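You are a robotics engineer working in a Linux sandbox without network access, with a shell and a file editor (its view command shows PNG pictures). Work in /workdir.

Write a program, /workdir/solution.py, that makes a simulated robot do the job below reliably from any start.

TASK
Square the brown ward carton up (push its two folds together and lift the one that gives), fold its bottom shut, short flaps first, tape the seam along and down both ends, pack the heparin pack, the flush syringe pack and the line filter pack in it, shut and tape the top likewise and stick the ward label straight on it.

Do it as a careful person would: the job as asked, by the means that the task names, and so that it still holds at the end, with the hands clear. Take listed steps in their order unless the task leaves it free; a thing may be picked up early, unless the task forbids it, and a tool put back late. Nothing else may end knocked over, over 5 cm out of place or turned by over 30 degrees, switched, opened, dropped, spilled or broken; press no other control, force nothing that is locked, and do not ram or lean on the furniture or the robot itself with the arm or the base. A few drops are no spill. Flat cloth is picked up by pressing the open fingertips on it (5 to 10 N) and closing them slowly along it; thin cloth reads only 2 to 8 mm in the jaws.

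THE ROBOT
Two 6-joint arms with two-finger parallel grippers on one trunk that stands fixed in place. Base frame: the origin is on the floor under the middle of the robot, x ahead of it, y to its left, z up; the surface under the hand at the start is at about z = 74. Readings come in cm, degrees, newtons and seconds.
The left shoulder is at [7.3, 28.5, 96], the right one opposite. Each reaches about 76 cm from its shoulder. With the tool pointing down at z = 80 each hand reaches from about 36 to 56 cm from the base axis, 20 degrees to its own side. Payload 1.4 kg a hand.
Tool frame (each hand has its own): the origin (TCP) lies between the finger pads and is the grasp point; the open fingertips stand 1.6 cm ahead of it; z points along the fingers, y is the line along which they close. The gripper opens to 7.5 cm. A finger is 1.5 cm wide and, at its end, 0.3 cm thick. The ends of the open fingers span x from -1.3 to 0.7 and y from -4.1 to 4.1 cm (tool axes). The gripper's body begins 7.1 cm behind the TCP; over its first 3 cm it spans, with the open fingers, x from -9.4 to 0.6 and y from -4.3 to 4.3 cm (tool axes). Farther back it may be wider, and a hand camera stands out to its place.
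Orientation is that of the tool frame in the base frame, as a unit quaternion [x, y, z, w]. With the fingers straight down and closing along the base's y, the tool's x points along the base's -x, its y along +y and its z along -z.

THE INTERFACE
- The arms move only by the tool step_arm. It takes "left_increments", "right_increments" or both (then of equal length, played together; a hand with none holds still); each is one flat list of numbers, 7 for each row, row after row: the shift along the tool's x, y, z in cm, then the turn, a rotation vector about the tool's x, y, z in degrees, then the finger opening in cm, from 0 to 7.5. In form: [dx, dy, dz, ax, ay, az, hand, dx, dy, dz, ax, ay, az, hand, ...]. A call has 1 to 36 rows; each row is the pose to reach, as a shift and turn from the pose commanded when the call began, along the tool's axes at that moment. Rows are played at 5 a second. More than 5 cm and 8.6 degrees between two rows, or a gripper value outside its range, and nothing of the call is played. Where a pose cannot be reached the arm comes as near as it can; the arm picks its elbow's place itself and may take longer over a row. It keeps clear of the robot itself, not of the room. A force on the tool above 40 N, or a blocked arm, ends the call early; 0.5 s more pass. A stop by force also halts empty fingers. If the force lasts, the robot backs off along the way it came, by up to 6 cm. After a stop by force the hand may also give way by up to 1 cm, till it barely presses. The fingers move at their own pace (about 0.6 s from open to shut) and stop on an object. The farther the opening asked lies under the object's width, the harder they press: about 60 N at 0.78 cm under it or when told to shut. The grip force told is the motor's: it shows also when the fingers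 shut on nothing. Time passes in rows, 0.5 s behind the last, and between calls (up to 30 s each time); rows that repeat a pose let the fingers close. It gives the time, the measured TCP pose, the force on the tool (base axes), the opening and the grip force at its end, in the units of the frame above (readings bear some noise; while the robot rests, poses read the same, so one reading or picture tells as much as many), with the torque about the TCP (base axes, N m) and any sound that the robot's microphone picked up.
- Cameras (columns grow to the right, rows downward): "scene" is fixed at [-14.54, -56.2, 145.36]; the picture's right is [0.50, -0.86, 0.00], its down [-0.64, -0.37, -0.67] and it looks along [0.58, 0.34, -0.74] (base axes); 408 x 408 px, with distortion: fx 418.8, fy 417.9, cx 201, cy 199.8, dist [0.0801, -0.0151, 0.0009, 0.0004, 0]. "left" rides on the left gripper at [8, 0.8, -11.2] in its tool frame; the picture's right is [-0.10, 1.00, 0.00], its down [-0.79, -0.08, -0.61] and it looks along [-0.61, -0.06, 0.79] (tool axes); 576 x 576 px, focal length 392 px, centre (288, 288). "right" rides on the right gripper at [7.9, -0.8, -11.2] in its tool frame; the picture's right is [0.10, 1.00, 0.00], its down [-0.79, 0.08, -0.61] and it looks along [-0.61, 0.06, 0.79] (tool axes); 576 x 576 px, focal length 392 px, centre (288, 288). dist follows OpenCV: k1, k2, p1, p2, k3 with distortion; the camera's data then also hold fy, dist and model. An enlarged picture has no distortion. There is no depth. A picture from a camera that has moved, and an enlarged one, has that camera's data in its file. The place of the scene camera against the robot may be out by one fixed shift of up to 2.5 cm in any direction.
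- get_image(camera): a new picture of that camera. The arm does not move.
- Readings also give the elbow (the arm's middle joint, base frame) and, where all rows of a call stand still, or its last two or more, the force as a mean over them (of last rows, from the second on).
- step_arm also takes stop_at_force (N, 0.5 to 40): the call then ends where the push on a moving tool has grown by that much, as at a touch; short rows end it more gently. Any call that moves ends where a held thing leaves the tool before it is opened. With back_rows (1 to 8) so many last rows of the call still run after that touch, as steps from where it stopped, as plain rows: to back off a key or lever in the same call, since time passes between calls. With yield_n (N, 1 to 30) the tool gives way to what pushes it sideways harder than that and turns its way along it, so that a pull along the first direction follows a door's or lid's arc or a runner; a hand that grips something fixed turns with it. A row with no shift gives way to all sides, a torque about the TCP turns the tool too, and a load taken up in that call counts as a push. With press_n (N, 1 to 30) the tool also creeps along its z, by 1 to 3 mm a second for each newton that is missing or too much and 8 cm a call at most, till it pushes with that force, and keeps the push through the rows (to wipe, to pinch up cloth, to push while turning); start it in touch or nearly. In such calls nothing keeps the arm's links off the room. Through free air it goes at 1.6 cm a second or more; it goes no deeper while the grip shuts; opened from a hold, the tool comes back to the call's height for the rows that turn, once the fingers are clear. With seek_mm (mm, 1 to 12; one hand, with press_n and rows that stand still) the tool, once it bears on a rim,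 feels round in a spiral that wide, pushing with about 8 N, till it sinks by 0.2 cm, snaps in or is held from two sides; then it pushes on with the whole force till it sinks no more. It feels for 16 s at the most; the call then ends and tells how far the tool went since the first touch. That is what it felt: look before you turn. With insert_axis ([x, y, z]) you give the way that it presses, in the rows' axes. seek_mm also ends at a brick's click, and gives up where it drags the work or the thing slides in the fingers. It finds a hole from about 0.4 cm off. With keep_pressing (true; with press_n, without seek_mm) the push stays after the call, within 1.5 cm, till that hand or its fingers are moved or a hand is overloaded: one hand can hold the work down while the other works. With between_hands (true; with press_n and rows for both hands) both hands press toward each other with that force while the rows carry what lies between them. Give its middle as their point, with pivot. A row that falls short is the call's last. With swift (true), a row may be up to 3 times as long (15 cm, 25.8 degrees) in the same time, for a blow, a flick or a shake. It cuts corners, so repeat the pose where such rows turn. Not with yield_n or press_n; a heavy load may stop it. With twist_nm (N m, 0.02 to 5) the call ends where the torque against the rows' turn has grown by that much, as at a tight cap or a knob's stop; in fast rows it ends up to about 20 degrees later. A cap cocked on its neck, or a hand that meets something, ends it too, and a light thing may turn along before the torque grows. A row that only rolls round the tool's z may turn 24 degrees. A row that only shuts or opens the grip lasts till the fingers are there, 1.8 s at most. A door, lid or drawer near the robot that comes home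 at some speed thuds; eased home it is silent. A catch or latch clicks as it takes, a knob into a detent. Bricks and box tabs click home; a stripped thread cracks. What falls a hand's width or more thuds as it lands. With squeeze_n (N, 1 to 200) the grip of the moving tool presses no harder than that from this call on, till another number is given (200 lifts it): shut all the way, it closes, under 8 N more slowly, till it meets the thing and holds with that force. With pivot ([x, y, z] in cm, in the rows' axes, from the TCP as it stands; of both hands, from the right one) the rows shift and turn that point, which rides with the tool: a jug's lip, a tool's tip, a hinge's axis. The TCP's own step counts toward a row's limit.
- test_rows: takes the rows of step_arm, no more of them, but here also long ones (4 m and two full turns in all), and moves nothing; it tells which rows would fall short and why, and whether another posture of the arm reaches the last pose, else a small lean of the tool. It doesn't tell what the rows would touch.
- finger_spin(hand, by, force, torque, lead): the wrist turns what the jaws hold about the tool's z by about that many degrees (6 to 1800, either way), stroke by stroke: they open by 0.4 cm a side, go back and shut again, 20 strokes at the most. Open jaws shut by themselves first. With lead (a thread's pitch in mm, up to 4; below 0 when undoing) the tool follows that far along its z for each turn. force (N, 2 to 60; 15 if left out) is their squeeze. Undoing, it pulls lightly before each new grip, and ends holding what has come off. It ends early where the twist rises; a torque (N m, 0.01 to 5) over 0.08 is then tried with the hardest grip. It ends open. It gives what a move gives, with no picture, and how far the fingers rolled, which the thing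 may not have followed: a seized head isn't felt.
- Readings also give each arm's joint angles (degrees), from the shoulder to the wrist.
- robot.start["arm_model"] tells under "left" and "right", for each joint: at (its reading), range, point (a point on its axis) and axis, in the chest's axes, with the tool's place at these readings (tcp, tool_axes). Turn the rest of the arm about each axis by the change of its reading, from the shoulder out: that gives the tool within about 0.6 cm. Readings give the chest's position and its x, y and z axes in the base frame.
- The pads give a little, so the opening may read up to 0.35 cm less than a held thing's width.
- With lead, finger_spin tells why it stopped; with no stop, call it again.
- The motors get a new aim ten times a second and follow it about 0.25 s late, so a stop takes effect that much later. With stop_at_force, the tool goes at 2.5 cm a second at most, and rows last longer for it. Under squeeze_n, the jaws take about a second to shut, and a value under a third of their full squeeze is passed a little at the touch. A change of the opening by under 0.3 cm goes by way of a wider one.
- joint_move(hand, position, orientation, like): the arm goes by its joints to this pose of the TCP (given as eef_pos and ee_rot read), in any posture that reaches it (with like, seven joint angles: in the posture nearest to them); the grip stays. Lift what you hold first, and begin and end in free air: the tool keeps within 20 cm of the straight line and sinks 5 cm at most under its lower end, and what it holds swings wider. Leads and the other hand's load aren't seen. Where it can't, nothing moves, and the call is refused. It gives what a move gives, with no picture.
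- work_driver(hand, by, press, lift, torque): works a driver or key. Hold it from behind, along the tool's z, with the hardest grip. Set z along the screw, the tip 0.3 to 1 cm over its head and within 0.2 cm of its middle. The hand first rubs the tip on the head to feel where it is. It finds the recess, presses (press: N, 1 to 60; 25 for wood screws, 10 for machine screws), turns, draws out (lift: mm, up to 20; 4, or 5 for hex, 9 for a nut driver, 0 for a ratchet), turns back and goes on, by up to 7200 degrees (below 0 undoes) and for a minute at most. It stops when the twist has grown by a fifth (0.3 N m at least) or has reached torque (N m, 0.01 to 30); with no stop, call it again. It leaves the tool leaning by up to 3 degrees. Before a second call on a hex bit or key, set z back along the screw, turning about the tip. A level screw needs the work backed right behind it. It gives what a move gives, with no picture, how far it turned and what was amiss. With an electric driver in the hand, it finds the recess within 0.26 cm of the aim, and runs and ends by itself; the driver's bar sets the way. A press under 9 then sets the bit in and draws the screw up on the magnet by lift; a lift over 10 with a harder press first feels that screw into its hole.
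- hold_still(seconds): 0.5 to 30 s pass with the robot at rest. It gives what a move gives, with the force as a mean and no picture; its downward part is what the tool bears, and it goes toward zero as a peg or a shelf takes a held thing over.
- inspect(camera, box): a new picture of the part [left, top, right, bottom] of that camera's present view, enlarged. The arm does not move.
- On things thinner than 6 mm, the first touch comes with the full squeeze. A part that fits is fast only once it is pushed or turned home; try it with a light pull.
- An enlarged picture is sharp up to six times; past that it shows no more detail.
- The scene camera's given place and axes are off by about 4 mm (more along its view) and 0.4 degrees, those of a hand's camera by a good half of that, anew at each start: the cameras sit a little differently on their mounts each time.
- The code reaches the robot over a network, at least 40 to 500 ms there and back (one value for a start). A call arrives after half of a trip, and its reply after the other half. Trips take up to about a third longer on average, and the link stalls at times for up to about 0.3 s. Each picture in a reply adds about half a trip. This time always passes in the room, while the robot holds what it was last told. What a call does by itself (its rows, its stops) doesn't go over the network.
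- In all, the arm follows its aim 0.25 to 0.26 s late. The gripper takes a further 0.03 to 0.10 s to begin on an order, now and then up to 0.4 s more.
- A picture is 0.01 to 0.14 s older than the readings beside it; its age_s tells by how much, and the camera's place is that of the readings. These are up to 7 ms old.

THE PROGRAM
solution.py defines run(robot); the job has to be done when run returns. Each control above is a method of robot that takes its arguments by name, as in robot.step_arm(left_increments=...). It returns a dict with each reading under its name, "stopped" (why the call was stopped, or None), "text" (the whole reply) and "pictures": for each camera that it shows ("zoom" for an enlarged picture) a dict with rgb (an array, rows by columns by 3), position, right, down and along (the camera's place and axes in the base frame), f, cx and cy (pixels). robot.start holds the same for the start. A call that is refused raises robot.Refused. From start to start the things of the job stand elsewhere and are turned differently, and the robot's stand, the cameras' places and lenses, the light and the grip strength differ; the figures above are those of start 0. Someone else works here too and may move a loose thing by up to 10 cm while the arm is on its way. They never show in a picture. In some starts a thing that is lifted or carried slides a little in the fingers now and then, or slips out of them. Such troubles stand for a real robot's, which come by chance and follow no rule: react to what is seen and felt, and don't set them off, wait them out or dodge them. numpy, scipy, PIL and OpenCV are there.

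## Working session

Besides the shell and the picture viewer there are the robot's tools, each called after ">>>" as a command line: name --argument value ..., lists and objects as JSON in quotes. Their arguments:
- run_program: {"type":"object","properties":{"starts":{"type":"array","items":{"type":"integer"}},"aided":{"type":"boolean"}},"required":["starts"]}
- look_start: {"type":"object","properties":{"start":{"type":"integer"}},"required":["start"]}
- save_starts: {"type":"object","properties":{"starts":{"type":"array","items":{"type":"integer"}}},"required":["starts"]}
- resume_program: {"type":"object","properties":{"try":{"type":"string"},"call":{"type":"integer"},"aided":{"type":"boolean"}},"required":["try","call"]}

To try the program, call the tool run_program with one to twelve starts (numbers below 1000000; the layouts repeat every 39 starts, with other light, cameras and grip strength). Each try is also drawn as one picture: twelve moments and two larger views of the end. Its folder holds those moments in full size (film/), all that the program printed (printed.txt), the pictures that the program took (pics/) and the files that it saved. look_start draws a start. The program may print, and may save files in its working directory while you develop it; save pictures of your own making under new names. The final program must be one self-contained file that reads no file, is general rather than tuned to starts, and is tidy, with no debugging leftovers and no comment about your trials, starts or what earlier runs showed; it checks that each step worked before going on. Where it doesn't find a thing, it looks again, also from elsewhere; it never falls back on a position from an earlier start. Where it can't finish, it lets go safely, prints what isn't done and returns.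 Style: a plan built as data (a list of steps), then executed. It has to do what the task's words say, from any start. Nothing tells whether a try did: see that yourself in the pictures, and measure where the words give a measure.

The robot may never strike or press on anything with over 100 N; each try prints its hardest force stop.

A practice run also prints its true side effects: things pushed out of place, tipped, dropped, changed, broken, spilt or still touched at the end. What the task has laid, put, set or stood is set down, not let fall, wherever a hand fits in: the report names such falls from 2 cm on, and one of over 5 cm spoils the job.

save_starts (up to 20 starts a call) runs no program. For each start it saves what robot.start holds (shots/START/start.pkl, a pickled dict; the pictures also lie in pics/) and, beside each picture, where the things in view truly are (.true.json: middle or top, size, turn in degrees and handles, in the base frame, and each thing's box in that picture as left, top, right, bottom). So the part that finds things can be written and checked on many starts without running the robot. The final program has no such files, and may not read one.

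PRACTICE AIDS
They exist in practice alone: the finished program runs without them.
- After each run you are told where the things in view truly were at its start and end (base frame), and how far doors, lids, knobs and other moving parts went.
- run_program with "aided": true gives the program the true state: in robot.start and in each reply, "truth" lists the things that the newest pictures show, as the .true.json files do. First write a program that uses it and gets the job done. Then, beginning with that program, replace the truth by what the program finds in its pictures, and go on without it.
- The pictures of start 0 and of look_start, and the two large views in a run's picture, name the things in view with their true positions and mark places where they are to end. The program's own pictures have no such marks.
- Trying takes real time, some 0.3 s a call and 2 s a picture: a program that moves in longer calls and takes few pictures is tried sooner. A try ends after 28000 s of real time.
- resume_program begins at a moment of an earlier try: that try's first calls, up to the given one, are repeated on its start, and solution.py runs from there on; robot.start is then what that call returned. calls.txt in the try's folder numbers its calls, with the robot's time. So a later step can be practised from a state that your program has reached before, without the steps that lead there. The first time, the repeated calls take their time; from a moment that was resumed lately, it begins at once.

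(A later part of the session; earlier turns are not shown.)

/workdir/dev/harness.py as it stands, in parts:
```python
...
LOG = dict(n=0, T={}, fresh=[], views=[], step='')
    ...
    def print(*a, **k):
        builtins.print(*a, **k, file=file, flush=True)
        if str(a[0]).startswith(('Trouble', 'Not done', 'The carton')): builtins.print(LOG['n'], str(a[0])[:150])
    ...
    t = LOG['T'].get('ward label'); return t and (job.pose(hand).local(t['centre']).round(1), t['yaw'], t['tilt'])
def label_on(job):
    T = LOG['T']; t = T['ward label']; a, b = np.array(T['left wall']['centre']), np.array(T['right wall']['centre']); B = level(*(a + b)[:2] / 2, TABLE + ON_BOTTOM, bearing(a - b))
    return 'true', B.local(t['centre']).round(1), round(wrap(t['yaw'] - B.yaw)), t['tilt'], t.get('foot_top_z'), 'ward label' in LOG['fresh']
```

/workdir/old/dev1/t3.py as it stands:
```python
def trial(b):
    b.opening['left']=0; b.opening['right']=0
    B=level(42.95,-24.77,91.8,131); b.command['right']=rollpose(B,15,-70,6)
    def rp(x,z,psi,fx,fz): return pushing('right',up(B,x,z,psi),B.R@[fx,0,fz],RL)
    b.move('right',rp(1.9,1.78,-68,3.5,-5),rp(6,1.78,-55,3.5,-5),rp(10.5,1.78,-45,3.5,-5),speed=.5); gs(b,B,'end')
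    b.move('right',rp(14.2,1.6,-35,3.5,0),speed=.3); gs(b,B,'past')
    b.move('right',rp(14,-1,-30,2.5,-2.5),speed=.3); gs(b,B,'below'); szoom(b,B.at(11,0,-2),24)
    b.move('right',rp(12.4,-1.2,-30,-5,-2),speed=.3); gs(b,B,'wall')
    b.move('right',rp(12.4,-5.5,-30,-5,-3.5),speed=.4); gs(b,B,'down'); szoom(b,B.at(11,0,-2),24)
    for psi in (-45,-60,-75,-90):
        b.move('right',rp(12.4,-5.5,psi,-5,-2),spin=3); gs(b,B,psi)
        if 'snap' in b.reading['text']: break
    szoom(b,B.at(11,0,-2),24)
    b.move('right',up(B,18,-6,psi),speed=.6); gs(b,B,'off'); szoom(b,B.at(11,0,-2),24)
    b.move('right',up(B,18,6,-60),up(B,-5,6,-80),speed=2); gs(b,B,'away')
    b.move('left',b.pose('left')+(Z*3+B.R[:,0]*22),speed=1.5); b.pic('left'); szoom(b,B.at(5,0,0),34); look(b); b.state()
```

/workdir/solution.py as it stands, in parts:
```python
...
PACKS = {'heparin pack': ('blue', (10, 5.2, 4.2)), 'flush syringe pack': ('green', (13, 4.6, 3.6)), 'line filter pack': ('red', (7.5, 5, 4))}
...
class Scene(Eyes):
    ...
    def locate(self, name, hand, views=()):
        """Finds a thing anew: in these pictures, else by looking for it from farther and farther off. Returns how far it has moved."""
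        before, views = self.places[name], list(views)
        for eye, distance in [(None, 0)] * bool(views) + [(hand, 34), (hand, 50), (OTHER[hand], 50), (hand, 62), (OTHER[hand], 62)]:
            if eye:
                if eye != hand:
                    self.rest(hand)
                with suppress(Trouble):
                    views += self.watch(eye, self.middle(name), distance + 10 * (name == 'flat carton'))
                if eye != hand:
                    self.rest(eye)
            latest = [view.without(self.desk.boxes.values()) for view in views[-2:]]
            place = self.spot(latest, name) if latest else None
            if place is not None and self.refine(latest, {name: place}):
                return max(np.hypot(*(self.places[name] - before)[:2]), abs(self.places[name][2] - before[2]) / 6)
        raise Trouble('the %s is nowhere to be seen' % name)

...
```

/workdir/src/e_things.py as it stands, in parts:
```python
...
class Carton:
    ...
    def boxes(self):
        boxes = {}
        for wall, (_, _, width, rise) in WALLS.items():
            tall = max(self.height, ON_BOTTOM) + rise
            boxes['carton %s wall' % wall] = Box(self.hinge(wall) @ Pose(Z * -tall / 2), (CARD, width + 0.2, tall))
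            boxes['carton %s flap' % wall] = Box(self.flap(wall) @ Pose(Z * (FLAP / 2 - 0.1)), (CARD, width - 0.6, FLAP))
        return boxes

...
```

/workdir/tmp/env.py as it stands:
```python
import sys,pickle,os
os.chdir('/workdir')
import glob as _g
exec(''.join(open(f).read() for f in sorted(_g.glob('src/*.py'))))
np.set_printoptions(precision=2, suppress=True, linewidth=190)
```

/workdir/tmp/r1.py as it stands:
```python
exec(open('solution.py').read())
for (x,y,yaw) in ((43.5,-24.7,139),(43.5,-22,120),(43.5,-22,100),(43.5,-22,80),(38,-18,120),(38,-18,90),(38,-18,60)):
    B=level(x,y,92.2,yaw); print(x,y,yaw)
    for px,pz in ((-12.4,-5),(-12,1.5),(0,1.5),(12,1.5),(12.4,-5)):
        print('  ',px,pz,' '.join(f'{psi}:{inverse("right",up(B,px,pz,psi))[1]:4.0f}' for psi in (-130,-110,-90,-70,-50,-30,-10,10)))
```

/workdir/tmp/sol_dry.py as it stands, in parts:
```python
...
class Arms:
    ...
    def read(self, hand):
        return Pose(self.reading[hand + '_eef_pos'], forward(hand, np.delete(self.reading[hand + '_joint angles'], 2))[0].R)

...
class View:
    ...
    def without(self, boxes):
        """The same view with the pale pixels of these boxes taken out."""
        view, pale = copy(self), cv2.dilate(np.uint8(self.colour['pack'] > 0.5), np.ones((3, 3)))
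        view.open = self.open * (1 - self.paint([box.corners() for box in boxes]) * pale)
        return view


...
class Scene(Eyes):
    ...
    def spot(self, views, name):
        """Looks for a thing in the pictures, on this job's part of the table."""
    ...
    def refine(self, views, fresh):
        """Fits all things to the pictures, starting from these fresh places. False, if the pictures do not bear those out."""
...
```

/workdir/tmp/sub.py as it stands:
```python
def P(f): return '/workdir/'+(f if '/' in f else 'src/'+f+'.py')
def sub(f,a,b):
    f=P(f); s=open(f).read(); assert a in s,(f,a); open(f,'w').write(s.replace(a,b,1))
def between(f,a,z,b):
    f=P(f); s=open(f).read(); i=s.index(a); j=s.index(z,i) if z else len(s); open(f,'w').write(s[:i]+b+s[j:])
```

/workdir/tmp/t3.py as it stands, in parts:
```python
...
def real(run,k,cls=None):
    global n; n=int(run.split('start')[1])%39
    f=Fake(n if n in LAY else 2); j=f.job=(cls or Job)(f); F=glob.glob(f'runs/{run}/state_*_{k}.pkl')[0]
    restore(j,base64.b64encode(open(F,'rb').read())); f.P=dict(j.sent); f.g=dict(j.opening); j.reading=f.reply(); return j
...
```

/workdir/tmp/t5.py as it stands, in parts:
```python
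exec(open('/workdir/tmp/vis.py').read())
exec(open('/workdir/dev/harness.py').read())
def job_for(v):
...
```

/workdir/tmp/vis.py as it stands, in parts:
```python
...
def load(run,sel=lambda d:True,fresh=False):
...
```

View /workdir/tmp/m.png

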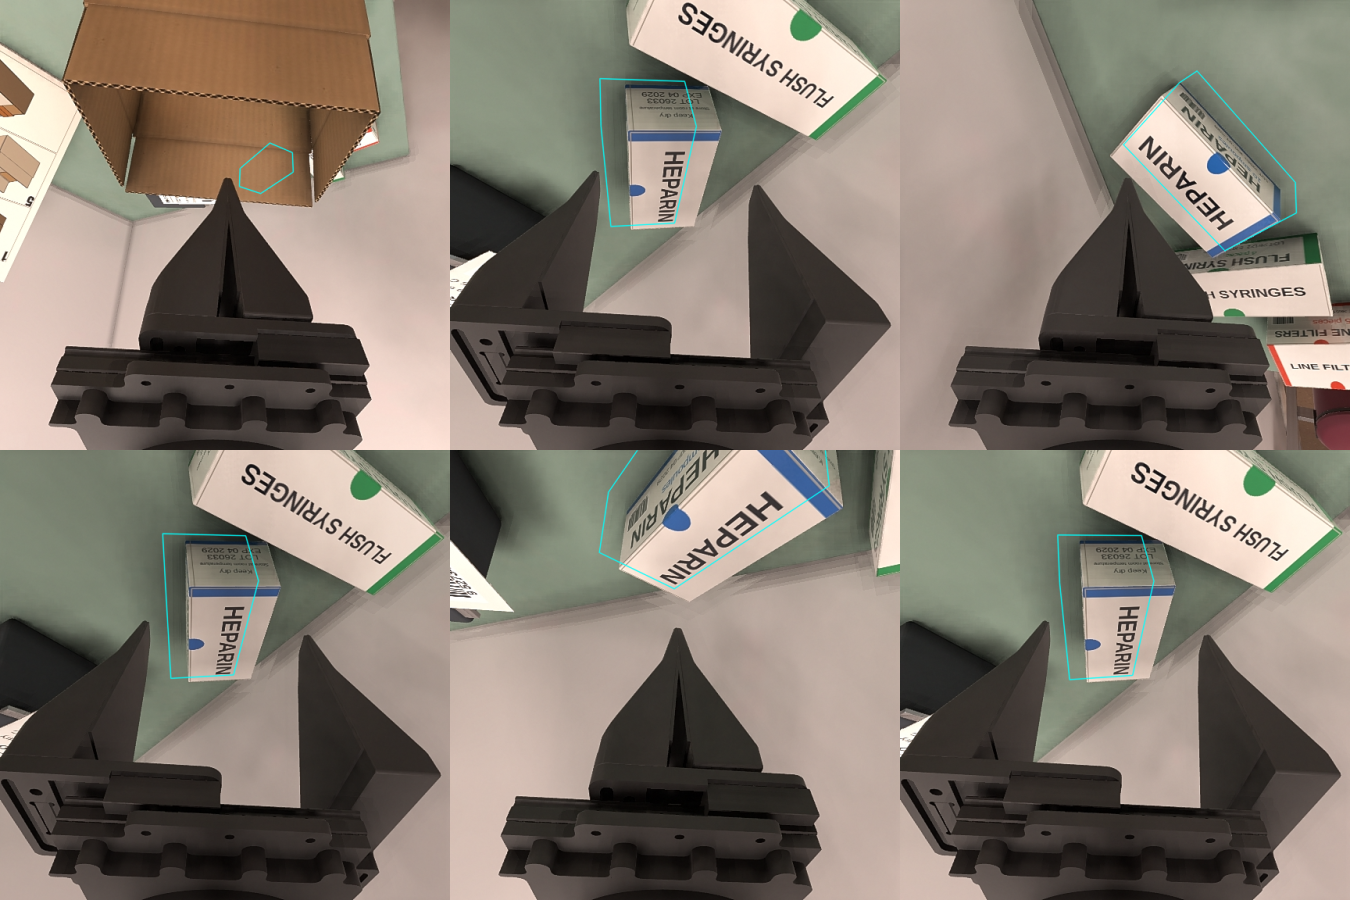

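```bash
cd /workdir && cat src/e_things.py
```

```text
# ---------------------------------------------------------------- the things of the job, as (colour, box) parts about a foot on the table

PACKS = {'heparin pack': ('blue', (10, 5.2, 4.2)), 'flush syringe pack': ('green', (13, 4.6, 3.6)), 'line filter pack': ('red', (7.5, 5, 4))}
HUB = np.array([3.8, 0.8, 5.4])
SHAPES = {
    'flat carton': [('card', Box(Pose([0, 0, 0.2]), (36.7, 25.3, 0.3))),
                    ('card', Box(Pose([-7.45, 0, 1.1]), (21.8, 25.3, 0.3))),
                    ('card', Box(Pose([10.95, 0, 0.85], turn(Y * 2)), (14.8, 25.3, 0.3)))],
    'tape gun': [('red', Box(Pose([-9.5, -1.75, 2.9]), (11.6, 2.2, 3.0))),
                 ('dark', Drum(Pose([14.15, -5, 2.9]), (2.4, 2.4, 5.2))),
                 ('tape', Box(level(11.0, -1.5, 2.9, -58), (6.6, 0.1, 4.8))),
                 ('tape', Drum(Pose(HUB - Z * 2.5), (10.5, 10.5, 4.8))),
                 ('red', Drum(Pose(HUB), (7, 7, 0.1)))],
    'ward label': [('dark', Box(Pose([0, 2.6, 3.7]), (11.6, 11.2, 7.4))),
                   ('white', Box(Pose([0, 0, 7.5]), (7.6, 11.4, 0.05)))],
    **{name: [('pack', Box(Pose(Z * size[2] / 2), size))] for name, (_, size) in PACKS.items()}}
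BALLS = {name: np.vstack([box.balls() for _, box in parts]) for name, parts in SHAPES.items()}
MARKS = {'flat carton': ('card', 0.8), 'tape gun': ('red', HUB[2]), 'ward label': ('dark', 5),
         **{name: (colour, size[2] - 0.7) for name, (colour, size) in PACKS.items()}}


def foot(place):
    """The frame of a thing that lies at this (x, y, yaw), or has this pose."""
    return place if isinstance(place, Pose) else level(place[0], place[1], TABLE, place[2])


def parts_of(name, place):
    frame = foot(place)
    return [(colour, type(box)(frame @ box.pose, box.size)) for colour, box in SHAPES[name]]


class Cover:
    """Scores how well parts cover the pixels of their colours."""

    def __init__(self, views, colours, scale=4, screens=()):
        self.views, self.colours, self.scale = views, list(colours), scale
        self.evidence = [[view.evidence(colour, scale, screens) for colour in self.colours] for view in views]

    def sums(self, parts):
        """The evidence under the parts, and how many pixels that can be seen they cover."""
        total = area = 0
        corners = [box.corners() for _, box in parts]
        for view, evidence in zip(self.views, self.evidence):
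            canvas = view.paint(corners, self.scale, [1 + self.colours.index(colour) for colour, _ in parts])
            left, top, width, height = cv2.boundingRect(canvas)
            window = np.s_[top:top + height, left:left + width]
            for k, layer in enumerate(evidence):
                under = layer[window][canvas[window] == k + 1]
                total, area = total + under.sum(), area + np.abs(under).sum()
        return total, area


def blobs(views, colour, height):
    """The middles and areas (cm2) of the patches of a colour, taken to lie at this height over the table."""
    found = []
    for view in views:
        mask = cv2.morphologyEx(np.uint8(view.colour[colour] * view.open > 0.5), cv2.MORPH_OPEN, np.ones((2, 2)))
        _, _, stats, middles = cv2.connectedComponentsWithStats(mask)
        for pixels, middle in zip(stats[1:, 4], middles[1:]):
            if pixels > 12:
                here, right, down = view.ground([middle, middle + [1, 0], middle + [0, 1]], TABLE + height)
                if np.linalg.norm(here - view.eye.p) < 80:
                    found.append((here, pixels * abs(cross(right - here, down - here)[2])))
    return sorted(found, key=lambda blob: -blob[1])


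def search(views, name, allowed, guess=None, screens=()):
    """The place (x, y, yaw) at which a thing explains the pictures best, and the share of its pixels that agree."""
    colour, height = MARKS[name]
    least = {'card': 60, 'dark': 15}.get(colour, 12 if name == 'tape gun' else 0.4)
    seeds = []
    for spot, area in blobs(views, colour, height):
        if area > least and allowed(spot) and all(np.linalg.norm(spot - seed) > 3 for seed in seeds):
            seeds.append(spot)
    anchor = HUB[:2] if name == 'tape gun' else np.zeros(2)
    cover = Cover(views, {colour for colour, _ in SHAPES[name]}, 2 if name in PACKS else 4, screens)

    def placed(values):
        return np.r_[values[:2] - turn(Z * values[2])[:2, :2] @ anchor, values[2]]

    def score(values):
        return cover.sums(parts_of(name, placed(values)))[0]

    period = 360 if name in ('tape gun', 'ward label') else 180
    starts = [(*seed[:2], yaw) for seed in seeds[:7] for yaw in range(0, period, 30)]
    tries = sorted((climb(score, start, (2.5, 2.5, 15), 1) for start in starts), key=lambda pair: -pair[0])[:6]
    starts = [values for _, values in tries] + ([] if guess is None else [np.r_[level(*guess[:2], 0, guess[2]).at(*anchor, 0)[:2], guess[2]]])
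    best = None
    for total, values in (climb(score, start, (1.2, 1.2, 8), 3) for start in starts):
        parts = parts_of(name, placed(values))
        share = 0.5 + 0.5 * total / max(1, cover.sums(parts)[1])
        if name in PACKS:
            bands = [(view.colour[colour] * view.paint([parts[0][1].corners()])).sum() for view in views]
            total *= min(1, sum(bands) / (0.04 * max(total, 1) * 4))
        askew = name in ('flat carton', 'ward label') and guess is not None and abs(wrap(values[2] - guess[2], period)) > 50
        if total > 30 and allowed(values) and not askew and (best is None or total * share ** 4 > best[0]):
            best = total * share ** 4, placed(values), share
    return best and best[1:]


# ---------------------------------------------------------------- the table and what stands on it for good

CELL = 0.5
GRID = np.stack(np.meshgrid(np.arange(-30, 110, CELL), np.arange(-100, 70, CELL), [TABLE], indexing='ij'), axis=-1)[:, :, 0]


def floor_plan(views):
    """For each cell of the table's plane: whether any view shows bare table there, and whether any shows white."""
    bare, white = np.zeros((2, *GRID.shape[:2]), np.float32)
    for view in views:
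        pixels = view.project(GRID)
        near = (view.eye.local(GRID)[..., 2] > 5) & (np.linalg.norm(GRID - view.camera.p, axis=2) < 80)
        for plan, colour in ((bare, 'table'), (white, 'white')):
            np.maximum(plan, sample(view.colour[colour] * view.open, pixels) * near, out=plan)
    bare = cv2.morphologyEx(np.uint8(bare > 0.6), cv2.MORPH_OPEN, np.ones((5, 5)))
    _, patches, stats, _ = cv2.connectedComponentsWithStats(bare)
    bare = (stats[patches, 4] * CELL ** 2 > 80) & (patches > 0)
    return bare, (white > 0.5) & ~bare


class Desk:
    """The table's frame (x away from the robot, y to the left), its edges, the walls behind and to the left, and the leaflet."""

    def __init__(self, views, carton):
        bare, white = floor_plan(views)
        cells = GRID[bare]
        rim = GRID[bare & (cv2.dilate(np.uint8(white), np.ones((5, 5))) > 0)]

        def straight(yaw):
            return sum((rim @ axis > np.percentile(cells @ axis, 99.8) - 1.5).sum() for axis in (heading(yaw), heading(yaw + 90)))

        self.yaw = max(np.arange(-50, 51) + bearing(carton), key=straight)
        self.frame = level(0, 0, TABLE, self.yaw)
        (self.front, _, _), (self.back, self.left, _) = np.percentile(self.frame.local(cells), (0.1, 99.9), axis=0)
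        self.boxes = {'left wall': Box(self.frame @ Pose([0, self.left + 21, 50]), (400, 40, 100)),
                      'back wall': Box(self.frame @ Pose([self.back + 21, 0, 50]), (40, 400, 100)),
                      'leaflet': self.leaflet(np.float32(white) - bare, self.frame.local([*carton[:2], 0]))}

    def margin(self, points):
        """How far the points lie inside the table's edges."""
        x, y, _ = np.moveaxis(self.frame.local(points), -1, 0)
        return np.min([x - self.front, self.back - x, self.left - y], axis=0)

    def leaflet(self, whiteness, carton):
        """It stands like a tent behind the carton: a straight white foot with bare table before it and beside it."""
        spots = np.stack(np.meshgrid(*[np.arange(-26, 26.1, CELL)] * 2, [0], indexing='ij'), axis=-1)[:, :, 0]
        depth, side, _ = np.moveaxis(self.frame.local(GRID), 2, 0)
        possible = (depth < self.back - 8) & (depth > carton[0] + 10) & (abs(side - carton[1]) < 28)
        yaws, scores = np.arange(-24, 25, 3) + self.yaw, []
        for yaw in yaws:
            x, y, _ = np.moveaxis(spots @ turn(Z * yaw), 2, 0)
            kernel = np.where(abs(y) < 21, np.sign(x) * (abs(x) < 3), -1.0 * ((x > 0) & (x < 5) & (abs(y) < 25)))
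            scores.append(cv2.filter2D(whiteness, -1, kernel / np.abs(kernel).sum()) * possible)
        k, i, j = np.unravel_index(np.argmax(scores), np.shape(scores))
        return Box(level(*GRID[i, j], yaws[k]) @ Pose(ZERO, turn(Y * 20)) @ Pose([7.2, 0, 10]), (16, 43, 37))


# ---------------------------------------------------------------- the carton once it stands

WALLS = {'near': (0, 11, 15, 0), 'inner': (90, 7.5, 22, 0.4), 'far': (180, 11, 15, 0), 'outer': (270, 7.5, 22, 0.4)}
FLAP, CARD = 7.5, 0.35
ON_FLAPS, ON_SIDE, ON_BOTTOM = 17.8, 7.7, 10.8  # the height of the rim that is worked on, as the carton is rolled over
ROLLS = {ON_FLAPS: 0, ON_SIDE: 90, ON_BOTTOM: 180}
# For each flap: the hand that twists it in, how far, and its grips in the flap's frame with their costs.
PINCHES = {wall: ('right', 52, [(abs(lean - 20) * 0.01 + abs(along) * 0.05, Pose([0, along * s, 6], axes([0, s * sin(lean), -cos(lean)], y=-X * s)))
                                for lean in range(0, 41, 10) for along in (0, -2, -4)]) for wall, s in (('far', 1), ('near', -1))}
PINCHES.update({wall: ('left', 79, [(abs(pitch - 10) * 0.02 + (along - 9.3) * 0.2 + (5.8 - up) * 0.15,
                                     Pose([0, -along * s, up], turn(Z * -90 * s) @ pointing(180, pitch)))
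                                    for pitch in range(0, 31, 5) for along in (9.3, 9.8) for up in (5.8, 5)]) for wall, s in (('inner', 1), ('outer', -1))})
# The grips from above, by which either hand bends a long flap outward.
SPLAYS = [(abs(lean) * 0.01 + abs(along) * 0.05, Pose([0, along, 6], axes([0, sin(lean), -cos(lean)], y=X * s)))
          for lean in range(-60, 61, 15) for along in (0, -3, 3) for s in (1, -1)]


class Carton:
    """Its frame lies on the upper rim, with x toward the end near the left arm and y toward the robot.

    The values are x, y, yaw, how far it is out of square, and how far the four upper flaps are folded in."""

    def __init__(self, values, height):
        self.values, self.height = np.array(values, float), height
        self.frame = level(values[0], values[1], TABLE + height, values[2])
        if height == ON_SIDE:
            self.frame = self.frame @ Pose(Y * 5.2, turn(X * -90))
        self.folds = dict(zip(WALLS, self.values[4:]))

    def folded(self, **folds):
        return Carton([*self.values[:4], *{**self.folds, **folds}.values()], self.height)

    def hinge(self, wall):
        """A frame on the wall's upper hinge, with x outward."""
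        yaw, distance, _, rise = WALLS[wall]
        to_middle, outward = (self.values[3], 0) if rise else (0, self.values[3])
        return self.frame @ level(*heading(yaw + to_middle)[:2] * distance, rise, yaw + outward)

    def flap(self, wall, fold=None):
        """The same frame turned with the flap, which runs along z."""
        return self.hinge(wall) @ Pose(ZERO, turn(Y * -(self.folds[wall] if fold is None else fold)))

    def boxes(self):
        boxes = {}
        for wall, (_, _, width, rise) in WALLS.items():
            tall = max(self.height, ON_BOTTOM) + rise
            boxes['carton %s wall' % wall] = Box(self.hinge(wall) @ Pose(Z * -tall / 2), (CARD, width + 0.2, tall))
            boxes['carton %s flap' % wall] = Box(self.flap(wall) @ Pose(Z * (FLAP / 2 - 0.1)), (CARD, width - 0.6, FLAP))
        return boxes

    def parts(self):
        return [('card', box) for box in self.boxes().values()]
```

```bash
cd /workdir && cat tmp/t3.py; cat > tmp/q2.py <<'E'
exec(open('tmp/vis.py').read())
V=load('runs/100_start124',lambda d:318<d['n']<345)
exec(open('tmp/t3.py').read())
j=real('100_start124',8)
for idx in ([1],[2],[1,2],[3,4],[3]):
    j=real('100_start124',8)
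    vs=[V[i].without(j.desk.boxes.values()) for i in idx]
    p=j.spot(vs,'heparin pack'); ok=j.refine(vs,{'heparin pack':p}); print(idx,p,ok,j.places['heparin pack'])
v=V[1]
for k in ('table','pack','pale','white'): print(k,v.colour[k][115:160:8,240:320:12].mean().round(2))
print(v.light[115:160,240:320].mean(), v.light[150:200,100:180].mean())
E
python3 tmp/q2.py
```

```text
import sys,glob; sys.argv=['x']
exec(open('/workdir/dev/dry.py').read().split("verbose=")[0])
def real(run,k,cls=None):
    global n; n=int(run.split('start')[1])%39
    f=Fake(n if n in LAY else 2); j=f.job=(cls or Job)(f); F=glob.glob(f'runs/{run}/state_*_{k}.pkl')[0]
    restore(j,base64.b64encode(open(F,'rb').read())); f.P=dict(j.sent); f.g=dict(j.opening); j.reading=f.reply(); return j
def show(j,hand,path,skip=()):
    W=Obstacles({**TRUNK,**j.things,'table':Box(Pose(Z*(TABLE-10)),(400,400,20))},skip)
    for i,(P,o) in enumerate(path):
        B=j.balls(hand,P,o); G=W.gaps(B); a,b=np.unravel_index(G.argmin(),G.shape)
        print(i+1,P.p.round(1),inverse(hand,P)[0].round(),round(G.min(),1),W.names[a],b,B[b].round(1))
[1] [64.42 -8.75  3.  ] True [64.77 -9.85 -8.32]
[2] [ 60.81  -9.7  -13.  ] True [ 60.9   -9.96 -13.79]
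[1, 2] [ 61.11  -9.4  -13.  ] True [ 61.09  -9.6  -14.01]
[3, 4] [ 61.66  -9.51 -13.  ] True [ 61.46  -9.52 -14.3 ]
[3] [64.7  -9.31 -2.  ] True [ 65.06 -10.22 -14.2 ]
table 0.62
pack 0.38
pale 1.0
white 0.35
-0.2668029 -0.05847864
```

```bash
cd /workdir && cat > tmp/e1.py <<'E'
from sub import *
sub('f_scene',"""            if place is not None and self.refine(latest, {name: place}):
""","""            # A pack's shaded side can pass for table, so one picture is not enough to show that a pack has moved.
            doubtful = place is None or name in PACKS and len(latest) < 2 and np.hypot(*(place - before)[:2]) > 2
            if not doubtful and self.refine(latest, {name: place}):
""")
E
PYTHONPATH=tmp python3 tmp/e1.py
python3 - <<'E'
s=open('/workdir/dev/harness.py').read()
s=s.replace("""def label_on(job):
    T = LOG['T'];""","""def label_on(job):
    if not all(k in LOG['T'] for k in ('ward label', 'left wall', 'right wall')): return ''
    T = LOG['T'];""")
open('/workdir/dev/harness.py','w').write(s)
E
cat dev/mk.sh dev/r1.py; dev/mk.sh dev/r1.py; grep -n '#dev$' src/*.py | grep -E "LOG|truth|miss\(|check\(|label_on" | cut -c1-200; python3 -m py_compile solution.py
```

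```text
#!/bin/bash
cd /workdir; cat src/*.py dev/harness.py "$@" > solution.py; python3 -m py_compile solution.py

src/f_scene.py:148:        print('   carton', fit.values.round(1), fit.count, round(fit.match, 2), carton_miss(fit.values))  #dev
src/h_square.py:191:        truth('edge', round(height, 2), tip)  #dev
src/j_tape.py:181:        print('   gun in hand', start, fit.values[:6], fit.doubt[:6], count, round(match, 2), (fit.values[6:] - self.carton.values)[:3], gun_miss(self, tool @ hold(fit.values[:6]).in
src/j_upright.py:93:                print('   fallen', hand, lie.round(1), round(total), round(share, 2), [LOG['T'].get('red tape gun', {}).get(k) for k in ('centre', 'yaw', 'tilt')])  #dev
src/l_pack.py:99:        print('   packed', area, {k: (self.carton.frame.local(t['centre']).round(1), round(wrap(t['yaw'] - self.carton.frame.yaw, 180)), t['tilt']) for k, t in LOG['T'].items() if k =
src/m_label.py:78:        print('   label at', self.places[LABEL], check(self, LABEL))  #dev
src/m_label.py:84:            peek(self, 'label pinched', self.width(hand), label_miss(self, hand))  #dev
src/m_label.py:93:        peek(self, 'label peeled', self.width(hand), label_miss(self, hand))  #dev
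src/m_label.py:121:            print('   label seen', fit.values[:6], fit.doubt[:3], count, round(match, 2), label_on(self))  #dev
src/m_label.py:147:        peek(self, 'label held', label_on(self))  #dev
src/m_label.py:151:        peek(self, 'label left', label_on(self))  #dev
src/n_plan.py:85:        LOG['step'] = step[1]; t = time.time()  #dev
```

>>> run_program --starts '[1024,1026,1028,1029,1034,1036,1038,1039,1040,1041,1042,1043]' --aided false

```text
start 1024: the program ran to its end; ended at 1757 s after 803 calls; force stops 0; side effects: none; picture: runs/101_start1024/film.png
truly, at the start (base frame, cm): heparin pack middle [44.8, 4.8, 76.1], turned 31.0 degrees; brown ward carton inside top [43.9, -19.0, 81.8], turned -161.0 degrees; flush syringe pack middle [61.7, 2.6, 75.8], turned 46.0 degrees; line filter pack middle [63.2, -12.6, 76.0], turned 131.0 degrees; ward label middle [75.5, -5.4, 81.5], turned -148.0 degrees; brown ward carton back bottom flap middle [28.3, -19.5, 75.1], turned to 0.0 degrees (shut 90.0, open 0.0); brown ward carton back wall middle [31.2, -28.2, 75.1], turned to 178.0 degrees (shut 90.0, open 0.0); brown ward carton right bottom flap middle [25.1, -21.0, 74.4], turned to -0.0 degrees (shut 90.0, open 0.0); brown ward carton front bottom flap middle [42.5, -14.8, 74.2], turned to 0.0 degrees (shut 90.0, open 0.0); brown ward carton back top flap middle [34.1, -36.8, 75.1], turned to 0.0 degrees (shut 90.0, open 0.0); brown ward carton left bottom flap middle [46.0, -14.0, 74.8], turned to 0.0 degrees (shut 90.0, open 0.0); brown ward carton left wall middle [48.7, -22.3, 74.8], turned to 2.0 degrees (shut 90.0, open 0.0); brown ward carton right top flap middle [30.6, -37.6, 74.4], turned to -0.0 degrees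 (shut 90.0, open 0.0); brown ward carton front top flap middle [48.3, -32.1, 74.2], turned to 0.0 degrees (shut 90.0, open 0.0); brown ward carton left top flap middle [51.5, -30.6, 74.8], turned to 0.0 degrees (shut 90.0, open 0.0); red tape gun middle [14.7, -50.1, 76.9], turned -34.0 degrees
truly, at the end (base frame, cm): brown ward carton middle [48.2, -19.5, 79.5], turned -57.0 degrees; ward label middle [44.3, -21.5, 85.0], turned -146.0 degrees; red tape gun middle [15.4, -51.5, 76.9], turned -22.0 degrees; blue band vial middle [3.7, -64.6, 77.5], turned -165.0 degrees; yellow band vial middle [-1.8, -59.0, 77.5], turned -105.0 degrees; green band vial middle [9.2, -70.1, 77.5], turned -125.0 degrees; brown ward carton back wall middle [35.3, -27.9, 79.5], turned to 90.6 degrees (shut 90.0, open 0.0); brown ward carton back top flap middle [38.6, -25.8, 84.8], turned to 90.1 degrees (shut 90.0, open 0.0); brown ward carton right top flap middle [45.7, -29.9, 84.4], turned to 89.9 degrees (shut 90.0, open 0.0); brown ward carton right wall middle [47.8, -33.1, 79.5], turned to 89.4 degrees (shut 90.0, open 0.0); brown ward carton left top flap middle [37.8, -17.4, 84.4], turned to 89.9 degrees (shut 90.0, open 0.0); brown ward carton front top flap middle [45.0, -21.5, 84.8], turned to 90.2 degrees (shut 90.0, open 0.0); brown ward carton left wall middle [35.8, -14.2, 79.5], turned to 89.4 degrees (shut 90.0, open 0.0); carton leaflet middle [57.4, -52.0, 87.3], turned -138.0 degrees
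truly, parts that move: brown ward carton back bottom flap turns from 90 (shut) to 0 (open) degrees: 0 at the start, -1.5 to 90.4 on the way, 90 at the end; brown ward carton back wall turns from 90 (shut) to 0 (open) degrees: 178 at the start, 45 to 178 on the way, 90.6 at the end; brown ward carton right bottom flap turns from 90 (shut) to 0 (open) degrees: -0 at the start, -1.3 to 146.6 on the way, 89.7 at the end; brown ward carton front bottom flap turns from 90 (shut) to 0 (open) degrees: 0 at the start, 0 to 90.4 on the way, 90 at the end; brown ward carton back top flap turns from 90 (shut) to 0 (open) degrees: 0 at the start, -2.2 to 90.4 on the way, 90.1 at the end; brown ward carton left bottom flap turns from 90 (shut) to 0 (open) degrees: 0 at the start, -45.3 to 147.7 on the way, 89.7 at the end; brown ward carton left wall turns from 90 (shut) to 0 (open) degrees: 2 at the start, 2 to 135 on the way, 89.4 at the end; brown ward carton right top flap turns from 90 (shut) to 0 (open) degrees: -0 at the start, -0.1 to 133.3 on the way, 89.9 at the end
803 The carton is packed, taped and labelled.

start 1026: the program ran to its end; ended at 1694 s after 853 calls; force stops 0; side effects: none; picture: runs/101_start1026/film.png
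truly, at the start (base frame, cm): brown ward carton middle [32.7, -17.1, 74.2], turned -135.0 degrees; heparin pack middle [35.9, 3.2, 76.1], turned 53.0 degrees; brown ward carton inside top [29.3, -13.8, 81.8], turned -135.0 degrees; flush syringe pack middle [57.4, 1.0, 75.8], turned 38.0 degrees; line filter pack middle [45.1, -5.7, 76.0], turned 177.0 degrees; ward label middle [66.6, -7.2, 81.5], turned -135.0 degrees; brown ward carton left top flap middle [41.3, -20.8, 74.8], turned to 0.0 degrees (shut 90.0, open 0.0); brown ward carton front top flap middle [39.1, -23.6, 74.2], turned to 0.0 degrees (shut 90.0, open 0.0); brown ward carton left wall middle [35.1, -14.6, 74.8], turned to 2.0 degrees (shut 90.0, open 0.0); brown ward carton left bottom flap middle [29.0, -8.5, 74.8], turned to 0.0 degrees (shut 90.0, open 0.0); brown ward carton back top flap middle [28.5, -34.2, 75.1], turned to 0.0 degrees (shut 90.0, open 0.0); brown ward carton front bottom flap middle [26.2, -10.7, 74.2], turned to 0.0 degrees (shut 90.0, open 0.0); brown ward carton back wall middle [22.1, -27.7, 75.1], turned to 178.0 degrees (shut 90.0, open 0.0); brown ward carton back bottom flap middle [15.6, -21.3, 75.1], turned to 0.0 degrees (shut 90.0, open 0.0); carton leaflet middle [55.5, -50.6, 87.3], turned -135.0 degrees; label feeder middle [68.4, -9.1, 77.7], turned -135.0 degrees
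truly, at the end (base frame, cm): brown ward carton middle [48.5, -15.8, 79.5], turned -53.0 degrees; ward label middle [40.7, -21.7, 85.0], turned -142.0 degrees; red tape gun middle [6.1, -53.5, 76.9], turned -28.0 degrees; brown ward carton back wall middle [36.2, -25.1, 79.5], turned to 90.2 degrees (shut 90.0, open 0.0); brown ward carton back top flap middle [39.3, -22.8, 84.8], turned to 90.3 degrees (shut 90.0, open 0.0); green band vial middle [2.2, -70.1, 77.5], turned -125.0 degrees; brown ward carton left top flap middle [37.9, -14.5, 84.4], turned to 90.0 degrees (shut 90.0, open 0.0); carton leaflet middle [55.5, -50.6, 87.3], turned -135.0 degrees; brown ward carton front top flap middle [45.4, -18.1, 84.8], turned to 90.2 degrees (shut 90.0, open 0.0); brown ward carton left wall middle [35.6, -11.5, 79.5], turned to 89.8 degrees (shut 90.0, open 0.0)
truly, parts that move: brown ward carton left top flap turns from 90 (shut) to 0 (open) degrees: 0 at the start, -1.4 to 135.5 on the way, 90 at the end; brown ward carton front top flap turns from 90 (shut) to 0 (open) degrees: 0 at the start, -1.8 to 90.4 on the way, 90.2 at the end; brown ward carton left wall turns from 90 (shut) to 0 (open) degrees: 2 at the start, 2 to 135 on the way, 89.8 at the end; brown ward carton left bottom flap turns from 90 (shut) to 0 (open) degrees: 0 at the start, -44.9 to 148.7 on the way, 89.7 at the end; brown ward carton back top flap turns from 90 (shut) to 0 (open) degrees: 0 at the start, -0.8 to 90.4 on the way, 90.3 at the end; brown ward carton front bottom flap turns from 90 (shut) to 0 (open) degrees: 0 at the start, 0 to 90.5 on the way, 90 at the end; brown ward carton back wall turns from 90 (shut) to 0 (open) degrees: 178 at the start, 45 to 178 on the way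, 90.2 at the end; brown ward carton back bottom flap turns from 90 (shut) to 0 (open) degrees: 0 at the start, -0.6 to 90.5 on the way, 90 at the end
772 Trouble while trying to put the tape gun back: the tape gun does not slide back to its place
803 Trouble while trying to put the tape gun back: the tape gun does not slide back to its place
820 Trouble while trying to put the tape gun back: the tape gun does not slide back to its place
836 Trouble while trying to put the tape gun back: the tape gun does not slide back to its place
852 Trouble while trying to put the tape gun back: the tape gun does not slide back to its place
853 Not done: put the tape gun back; clear the hands

start 1028: the program ran to its end; ended at 1579 s after 674 calls; force stops 0; side effects: none; picture: runs/101_start1028/film.png
truly, at the start (base frame, cm): brown ward carton middle [43.3, -20.7, 74.2], turned -135.0 degrees; heparin pack middle [51.4, 5.7, 76.1], turned 70.0 degrees; brown ward carton inside top [39.9, -17.3, 81.8], turned -135.0 degrees; flush syringe pack middle [63.8, -4.7, 75.8], turned -140.0 degrees; line filter pack middle [71.0, -21.8, 76.0], turned 165.0 degrees; ward label middle [77.2, -10.8, 81.5], turned -135.0 degrees; brown ward carton back bottom flap middle [26.2, -24.8, 75.1], turned to 0.0 degrees (shut 90.0, open 0.0); brown ward carton back wall middle [32.7, -31.3, 75.1], turned to 178.0 degrees (shut 90.0, open 0.0); brown ward carton front bottom flap middle [36.8, -14.2, 74.2], turned to 0.0 degrees (shut 90.0, open 0.0); brown ward carton left bottom flap middle [39.6, -12.0, 74.8], turned to 0.0 degrees (shut 90.0, open 0.0); brown ward carton back top flap middle [39.1, -37.7, 75.1], turned to 0.0 degrees (shut 90.0, open 0.0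); brown ward carton left wall middle [45.8, -18.2, 74.8], turned to 2.0 degrees (shut 90.0, open 0.0); brown ward carton front top flap middle [49.7, -27.1, 74.2], turned to 0.0 degrees (shut 90.0, open 0.0); brown ward carton left top flap middle [51.9, -24.4, 74.8], turned to 0.0 degrees (shut 90.0, open 0.0); red tape gun middle [16.6, -52.1, 76.9], turned -35.0 degrees
truly, at the end (base frame, cm): brown ward carton middle [48.7, -19.6, 79.5], turned -57.0 degrees; ward label middle [39.7, -25.1, 85.0], turned -148.0 degrees; red tape gun middle [16.8, -51.6, 76.9], turned -35.0 degrees; yellow band vial middle [1.8, -62.6, 77.5], turned -105.0 degrees; red band vial middle [-3.8, -57.1, 77.5], turned -145.0 degrees; blue band vial middle [7.3, -68.1, 77.5], turned -165.0 degrees; brown ward carton back wall middle [35.8, -27.9, 79.5], turned to 90.3 degrees (shut 90.0, open 0.0); green band vial middle [12.8, -73.6, 77.5], turned -125.0 degrees; brown ward carton back top flap middle [39.0, -25.9, 84.8], turned to 90.3 degrees (shut 90.0, open 0.0); green vial adapter middle [-10.8, -64.8, 75.7], turned 45.0 degrees; brown ward carton left top flap middle [38.3, -17.5, 84.4], turned to 90.0 degrees (shut 90.0, open 0.0); brown ward carton front top flap middle [45.5, -21.7, 84.8], turned to 90.2 degrees (shut 90.0, open 0.0); brown ward carton left wall middle [36.2, -14.3, 79.5], turned to 89.7 degrees (shut 90.0, open 0.0); blue vial adapter middle [-15.8, -69.8, 75.7], turned 45.0 degrees
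truly, parts that move: brown ward carton back bottom flap turns from 90 (shut) to 0 (open) degrees: 0 at the start, -0.3 to 90.3 on the way, 90 at the end; brown ward carton back wall turns from 90 (shut) to 0 (open) degrees: 178 at the start, 45 to 178 on the way, 90.3 at the end; brown ward carton front bottom flap turns from 90 (shut) to 0 (open) degrees: 0 at the start, -0.3 to 90.4 on the way, 90 at the end; brown ward carton left bottom flap turns from 90 (shut) to 0 (open) degrees: 0 at the start, -46.3 to 149.7 on the way, 89.7 at the end; brown ward carton back top flap turns from 90 (shut) to 0 (open) degrees: 0 at the start, -1.6 to 90.4 on the way, 90.3 at the end; brown ward carton left wall turns from 90 (shut) to 0 (open) degrees: 2 at the start, 2 to 135 on the way, 89.7 at the end; brown ward carton front top flap turns from 90 (shut) to 0 (open) degrees: 0 at the start, -1 to 90.4 on the way, 90.2 at the end; brown ward carton left top flap turns from 90 (shut) to 0 (open) degrees: 0 at the start, -0.5 to 135.5 on the way, 90 at the end
674 The carton is packed, taped and labelled.

start 1029: the program ran to its end; ended at 1523 s after 715 calls; force stops 0; side effects: none; picture: runs/101_start1029/film.png
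truly, at the start (base frame, cm): brown ward carton middle [40.8, -29.8, 74.2], turned -146.0 degrees; heparin pack middle [49.3, -6.1, 76.1], turned 66.0 degrees; brown ward carton inside top [38.2, -25.9, 81.8], turned -146.0 degrees; flush syringe pack middle [62.4, -9.2, 75.8], turned -127.0 degrees; line filter pack middle [62.2, -30.7, 76.0], turned -136.0 degrees; ward label middle [71.6, -18.0, 81.5], turned -151.0 degrees; brown ward carton back wall middle [28.4, -38.1, 75.1], turned to 178.0 degrees (shut 90.0, open 0.0); brown ward carton back bottom flap middle [23.3, -30.5, 75.1], turned to 0.0 degrees (shut 90.0, open 0.0); brown ward carton back top flap middle [33.5, -45.7, 75.1], turned to 0.0 degrees (shut 90.0, open 0.0); brown ward carton left bottom flap middle [38.9, -20.6, 74.8], turned to 0.0 degrees (shut 90.0, open 0.0); brown ward carton front bottom flap middle [35.8, -22.2, 74.2], turned to 0.0 degrees (shut 90.0, open 0.0); brown ward carton left wall middle [43.8, -27.8, 74.8], turned to 2.0 degrees (shut 90.0, open 0.0); brown ward carton front top flap middle [45.9, -37.4, 74.2], turned to 0.0 degrees (shut 90.0, open 0.0); brown ward carton left top flap middle [48.6, -35.1, 74.8], turned to 0.0 degrees (shut 90.0, open 0.0)
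truly, at the end (base frame, cm): brown ward carton middle [47.1, -19.5, 79.5], turned -55.0 degrees; ward label middle [43.4, -21.9, 85.0], turned -143.0 degrees; red tape gun middle [17.0, -63.8, 76.9], turned -47.0 degrees; brown ward carton back wall middle [34.5, -28.3, 79.5], turned to 90.3 degrees (shut 90.0, open 0.0); red band vial middle [-3.8, -64.1, 77.5], turned -145.0 degrees; brown ward carton back top flap middle [37.7, -26.1, 84.8], turned to 90.1 degrees (shut 90.0, open 0.0); yellow band vial middle [1.8, -69.7, 77.5], turned -105.0 degrees; blue band vial middle [7.3, -75.2, 77.5], turned -165.0 degrees; brown ward carton right top flap middle [45.0, -29.9, 84.4], turned to 90.0 degrees (shut 90.0, open 0.0); brown ward carton left top flap middle [36.6, -17.8, 84.4], turned to 90.0 degrees (shut 90.0, open 0.0); brown ward carton right wall middle [47.2, -33.1, 79.5], turned to 89.7 degrees (shut 90.0, open 0.0); green band vial middle [12.8, -80.7, 77.5], turned -125.0 degrees; brown ward carton front top flap middle [44.0, -21.7, 84.8], turned to 90.3 degrees (shut 90.0, open 0.0); brown ward carton left wall middle [34.4, -14.7, 79.5], turned to 89.7 degrees (shut 90.0, open 0.0); green vial adapter middle [-10.8, -71.9, 75.7], turned 45.0 degrees
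truly, parts that move: brown ward carton back wall turns from 90 (shut) to 0 (open) degrees: 178 at the start, 45 to 178 on the way, 90.3 at the end; brown ward carton back bottom flap turns from 90 (shut) to 0 (open) degrees: 0 at the start, -3 to 90.3 on the way, 90 at the end; brown ward carton back top flap turns from 90 (shut) to 0 (open) degrees: 0 at the start, -1.6 to 90.4 on the way, 90.1 at the end; brown ward carton left bottom flap turns from 90 (shut) to 0 (open) degrees: 0 at the start, -45.1 to 151.5 on the way, 89.7 at the end; brown ward carton front bottom flap turns from 90 (shut) to 0 (open) degrees: 0 at the start, 0 to 90.4 on the way, 90 at the end; brown ward carton left wall turns from 90 (shut) to 0 (open) degrees: 2 at the start, 2 to 135 on the way, 89.7 at the end; brown ward carton front top flap turns from 90 (shut) to 0 (open) degrees: 0 at the start, -1.5 to 90.3 on the way, 90.3 at the end; brown ward carton left top flap turns from 90 (shut) to 0 (open) degrees: 0 at the start, -1.3 to 135.5 on the way, 90 at the end
715 The carton is packed, taped and labelled.

start 1034: the program ran to its end; ended at 1562 s after 720 calls; force stops 0; side effects: none; picture: runs/101_start1034/film.png
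truly, at the start (base frame, cm): brown ward carton middle [39.7, -24.2, 74.2], turned -135.0 degrees; heparin pack middle [45.1, -6.7, 76.1], turned -50.0 degrees; brown ward carton inside top [36.4, -20.9, 81.8], turned -135.0 degrees; flush syringe pack middle [66.8, -2.6, 75.8], turned 136.0 degrees; line filter pack middle [54.2, -14.0, 76.0], turned -35.0 degrees; ward label middle [73.7, -14.3, 81.5], turned -135.0 degrees; brown ward carton left bottom flap middle [36.0, -15.5, 74.8], turned to 0.0 degrees (shut 90.0, open 0.0); brown ward carton back bottom flap middle [22.7, -28.3, 75.1], turned to 0.0 degrees (shut 90.0, open 0.0); brown ward carton front bottom flap middle [33.3, -17.7, 74.2], turned to 0.0 degrees (shut 90.0, open 0.0); brown ward carton back wall middle [29.1, -34.8, 75.1], turned to 178.0 degrees (shut 90.0, open 0.0); brown ward carton back top flap middle [35.6, -41.2, 75.1], turned to 0.0 degrees (shut 90.0, open 0.0); brown ward carton left wall middle [42.2, -21.7, 74.8], turned to 2.0 degrees (shut 90.0, open 0.0); brown ward carton front top flap middle [46.2, -30.7, 74.2], turned to 0.0 degrees (shut 90.0, open 0.0); brown ward carton left top flap middle [48.4, -27.9, 74.8], turned to 0.0 degrees (shut 90.0, open 0.0); red tape gun middle [13.1, -55.7, 76.9], turned -35.0 degrees
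truly, at the end (base frame, cm): brown ward carton middle [49.5, -19.9, 79.5], turned -58.0 degrees; ward label middle [40.0, -24.0, 85.0], turned -146.0 degrees; red tape gun middle [13.3, -55.5, 76.9], turned -34.0 degrees; yellow band vial middle [-1.8, -66.1, 77.5], turned -105.0 degrees; brown ward carton back wall middle [36.5, -28.1, 79.5], turned to 90.3 degrees (shut 90.0, open 0.0); red band vial middle [-7.3, -60.6, 77.5], turned -145.0 degrees; blue band vial middle [3.7, -71.6, 77.5], turned -165.0 degrees; brown ward carton back top flap middle [39.7, -26.1, 84.8], turned to 90.3 degrees (shut 90.0, open 0.0); green band vial middle [9.2, -77.1, 77.5], turned -125.0 degrees; brown ward carton right top flap middle [46.9, -30.3, 84.4], turned to 90.0 degrees (shut 90.0, open 0.0); brown ward carton left top flap middle [39.1, -17.7, 84.4], turned to 90.0 degrees (shut 90.0, open 0.0); brown ward carton right wall middle [48.9, -33.5, 79.5], turned to 89.7 degrees (shut 90.0, open 0.0); brown ward carton front top flap middle [46.2, -21.9, 84.8], turned to 90.2 degrees (shut 90.0, open 0.0); brown ward carton left wall middle [37.0, -14.5, 79.5], turned to 89.7 degrees (shut 90.0, open 0.0); green vial adapter middle [-14.4, -68.4, 75.7], turned 45.0 degrees
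truly, parts that move: brown ward carton left bottom flap turns from 90 (shut) to 0 (open) degrees: 0 at the start, -45.9 to 149.6 on the way, 89.7 at the end; brown ward carton back bottom flap turns from 90 (shut) to 0 (open) degrees: 0 at the start, -0.5 to 90.3 on the way, 90 at the end; brown ward carton front bottom flap turns from 90 (shut) to 0 (open) degrees: 0 at the start, -0.1 to 90.4 on the way, 90 at the end; brown ward carton back wall turns from 90 (shut) to 0 (open) degrees: 178 at the start, 45 to 178 on the way, 90.3 at the end; brown ward carton back top flap turns from 90 (shut) to 0 (open) degrees: 0 at the start, -1.6 to 90.3 on the way, 90.3 at the end; brown ward carton left wall turns from 90 (shut) to 0 (open) degrees: 2 at the start, 2 to 135 on the way, 89.7 at the end; brown ward carton front top flap turns from 90 (shut) to 0 (open) degrees: 0 at the start, -1.3 to 90.3 on the way, 90.2 at the end; brown ward carton left top flap turns from 90 (shut) to 0 (open) degrees: 0 at the start, -0.3 to 135.5 on the way, 90 at the end
720 The carton is packed, taped and labelled.

start 1036: the program ran to its end; ended at 1297 s after 646 calls; force stops 0; side effects: none; picture: runs/101_start1036/film.png
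truly, at the start (base frame, cm): heparin pack middle [60.4, -4.8, 76.1], turned -135.0 degrees; brown ward carton inside top [47.9, -24.5, 81.8], turned -133.0 degrees; flush syringe pack middle [67.6, -9.9, 75.8], turned -116.0 degrees; line filter pack middle [73.7, -28.7, 76.0], turned 63.0 degrees; ward label middle [79.1, -13.9, 81.5], turned -128.0 degrees; brown ward carton back bottom flap middle [34.4, -32.4, 75.1], turned to 0.0 degrees (shut 90.0, open 0.0); brown ward carton right bottom flap middle [32.3, -35.3, 74.4], turned to -0.0 degrees (shut 90.0, open 0.0); brown ward carton back wall middle [41.1, -38.7, 75.1], turned to 178.0 degrees (shut 90.0, open 0.0); brown ward carton front bottom flap middle [44.6, -21.5, 74.2], turned to 0.0 degrees (shut 90.0, open 0.0); brown ward carton right wall middle [38.6, -41.3, 74.4], turned to 2.0 degrees (shut 90.0, open 0.0); brown ward carton left bottom flap middle [47.3, -19.2, 74.8], turned to 0.0 degrees (shut 90.0, open 0.0); brown ward carton left wall middle [53.7, -25.2, 74.8], turned to 2.0 degrees (shut 90.0, open 0.0); brown ward carton back top flap middle [47.7, -44.9, 75.1], turned to 0.0 degrees (shut 90.0, open 0.0); brown ward carton right top flap middle [45.0, -47.2, 74.4], turned to -0.0 degrees (shut 90.0, open 0.0); brown ward carton front top flap middle [58.0, -34.0, 74.2], turned to 0.0 degrees (shut 90.0, open 0.0); brown ward carton left top flap middle [60.1, -31.1, 74.8], turned to 0.0 degrees (shut 90.0, open 0.0)
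truly, at the end (base frame, cm): brown ward carton middle [49.4, -20.1, 79.5], turned -55.0 degrees; flush syringe pack middle [42.5, -28.6, 76.5], turned 128.0 degrees; line filter pack middle [49.8, -26.2, 76.7], turned -52.0 degrees; ward label middle [79.1, -13.9, 81.5], turned -128.0 degrees; red tape gun middle [21.6, -57.3, 76.9], turned 28.0 degrees; red band vial middle [3.3, -64.1, 77.5], turned -145.0 degrees; brown ward carton back top flap middle [39.0, -27.5, 87.6], turned to 43.4 degrees (shut 90.0, open 0.0); yellow band vial middle [8.8, -69.7, 77.5], turned -105.0 degrees; brown ward carton back wall middle [36.9, -29.0, 79.5], turned to 90.5 degrees (shut 90.0, open 0.0); blue band vial middle [14.3, -75.2, 77.5], turned -165.0 degrees; brown ward carton right top flap middle [47.3, -30.6, 84.6], turned to 86.8 degrees (shut 90.0, open 0.0); brown ward carton left top flap middle [38.9, -18.5, 84.6], turned to 86.8 degrees (shut 90.0, open 0.0); brown ward carton right wall middle [49.5, -33.8, 79.5], turned to 89.5 degrees (shut 90.0, open 0.0); green band vial middle [19.9, -80.7, 77.5], turned -125.0 degrees; brown ward carton front top flap middle [47.2, -21.6, 87.6], turned to 43.5 degrees (shut 90.0, open 0.0); brown ward carton left wall middle [36.7, -15.4, 79.5], turned to 89.5 degrees (shut 90.0, open 0.0)
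truly, parts that move: brown ward carton back bottom flap turns from 90 (shut) to 0 (open) degrees: 0 at the start, -1.5 to 90.4 on the way, 89.9 at the end; brown ward carton right bottom flap turns from 90 (shut) to 0 (open) degrees: -0 at the start, -1.5 to 149.9 on the way, 89.7 at the end; brown ward carton back wall turns from 90 (shut) to 0 (open) degrees: 178 at the start, 45 to 178 on the way, 90.5 at the end; brown ward carton front bottom flap turns from 90 (shut) to 0 (open) degrees: 0 at the start, -0.3 to 90.4 on the way, 89.9 at the end; brown ward carton right wall turns from 90 (shut) to 0 (open) degrees: 2 at the start, 2 to 135 on the way, 89.5 at the end; brown ward carton left bottom flap turns from 90 (shut) to 0 (open) degrees: 0 at the start, -46.3 to 147.7 on the way, 89.7 at the end; brown ward carton left wall turns from 90 (shut) to 0 (open) degrees: 2 at the start, 2 to 135 on the way, 89.5 at the end; brown ward carton back top flap turns from 90 (shut) to 0 (open) degrees: 0 at the start, -1.5 to 77.5 on the way, 43.4 at the end
590 Trouble while trying to tape the top: the tape gun has slipped from the fingers
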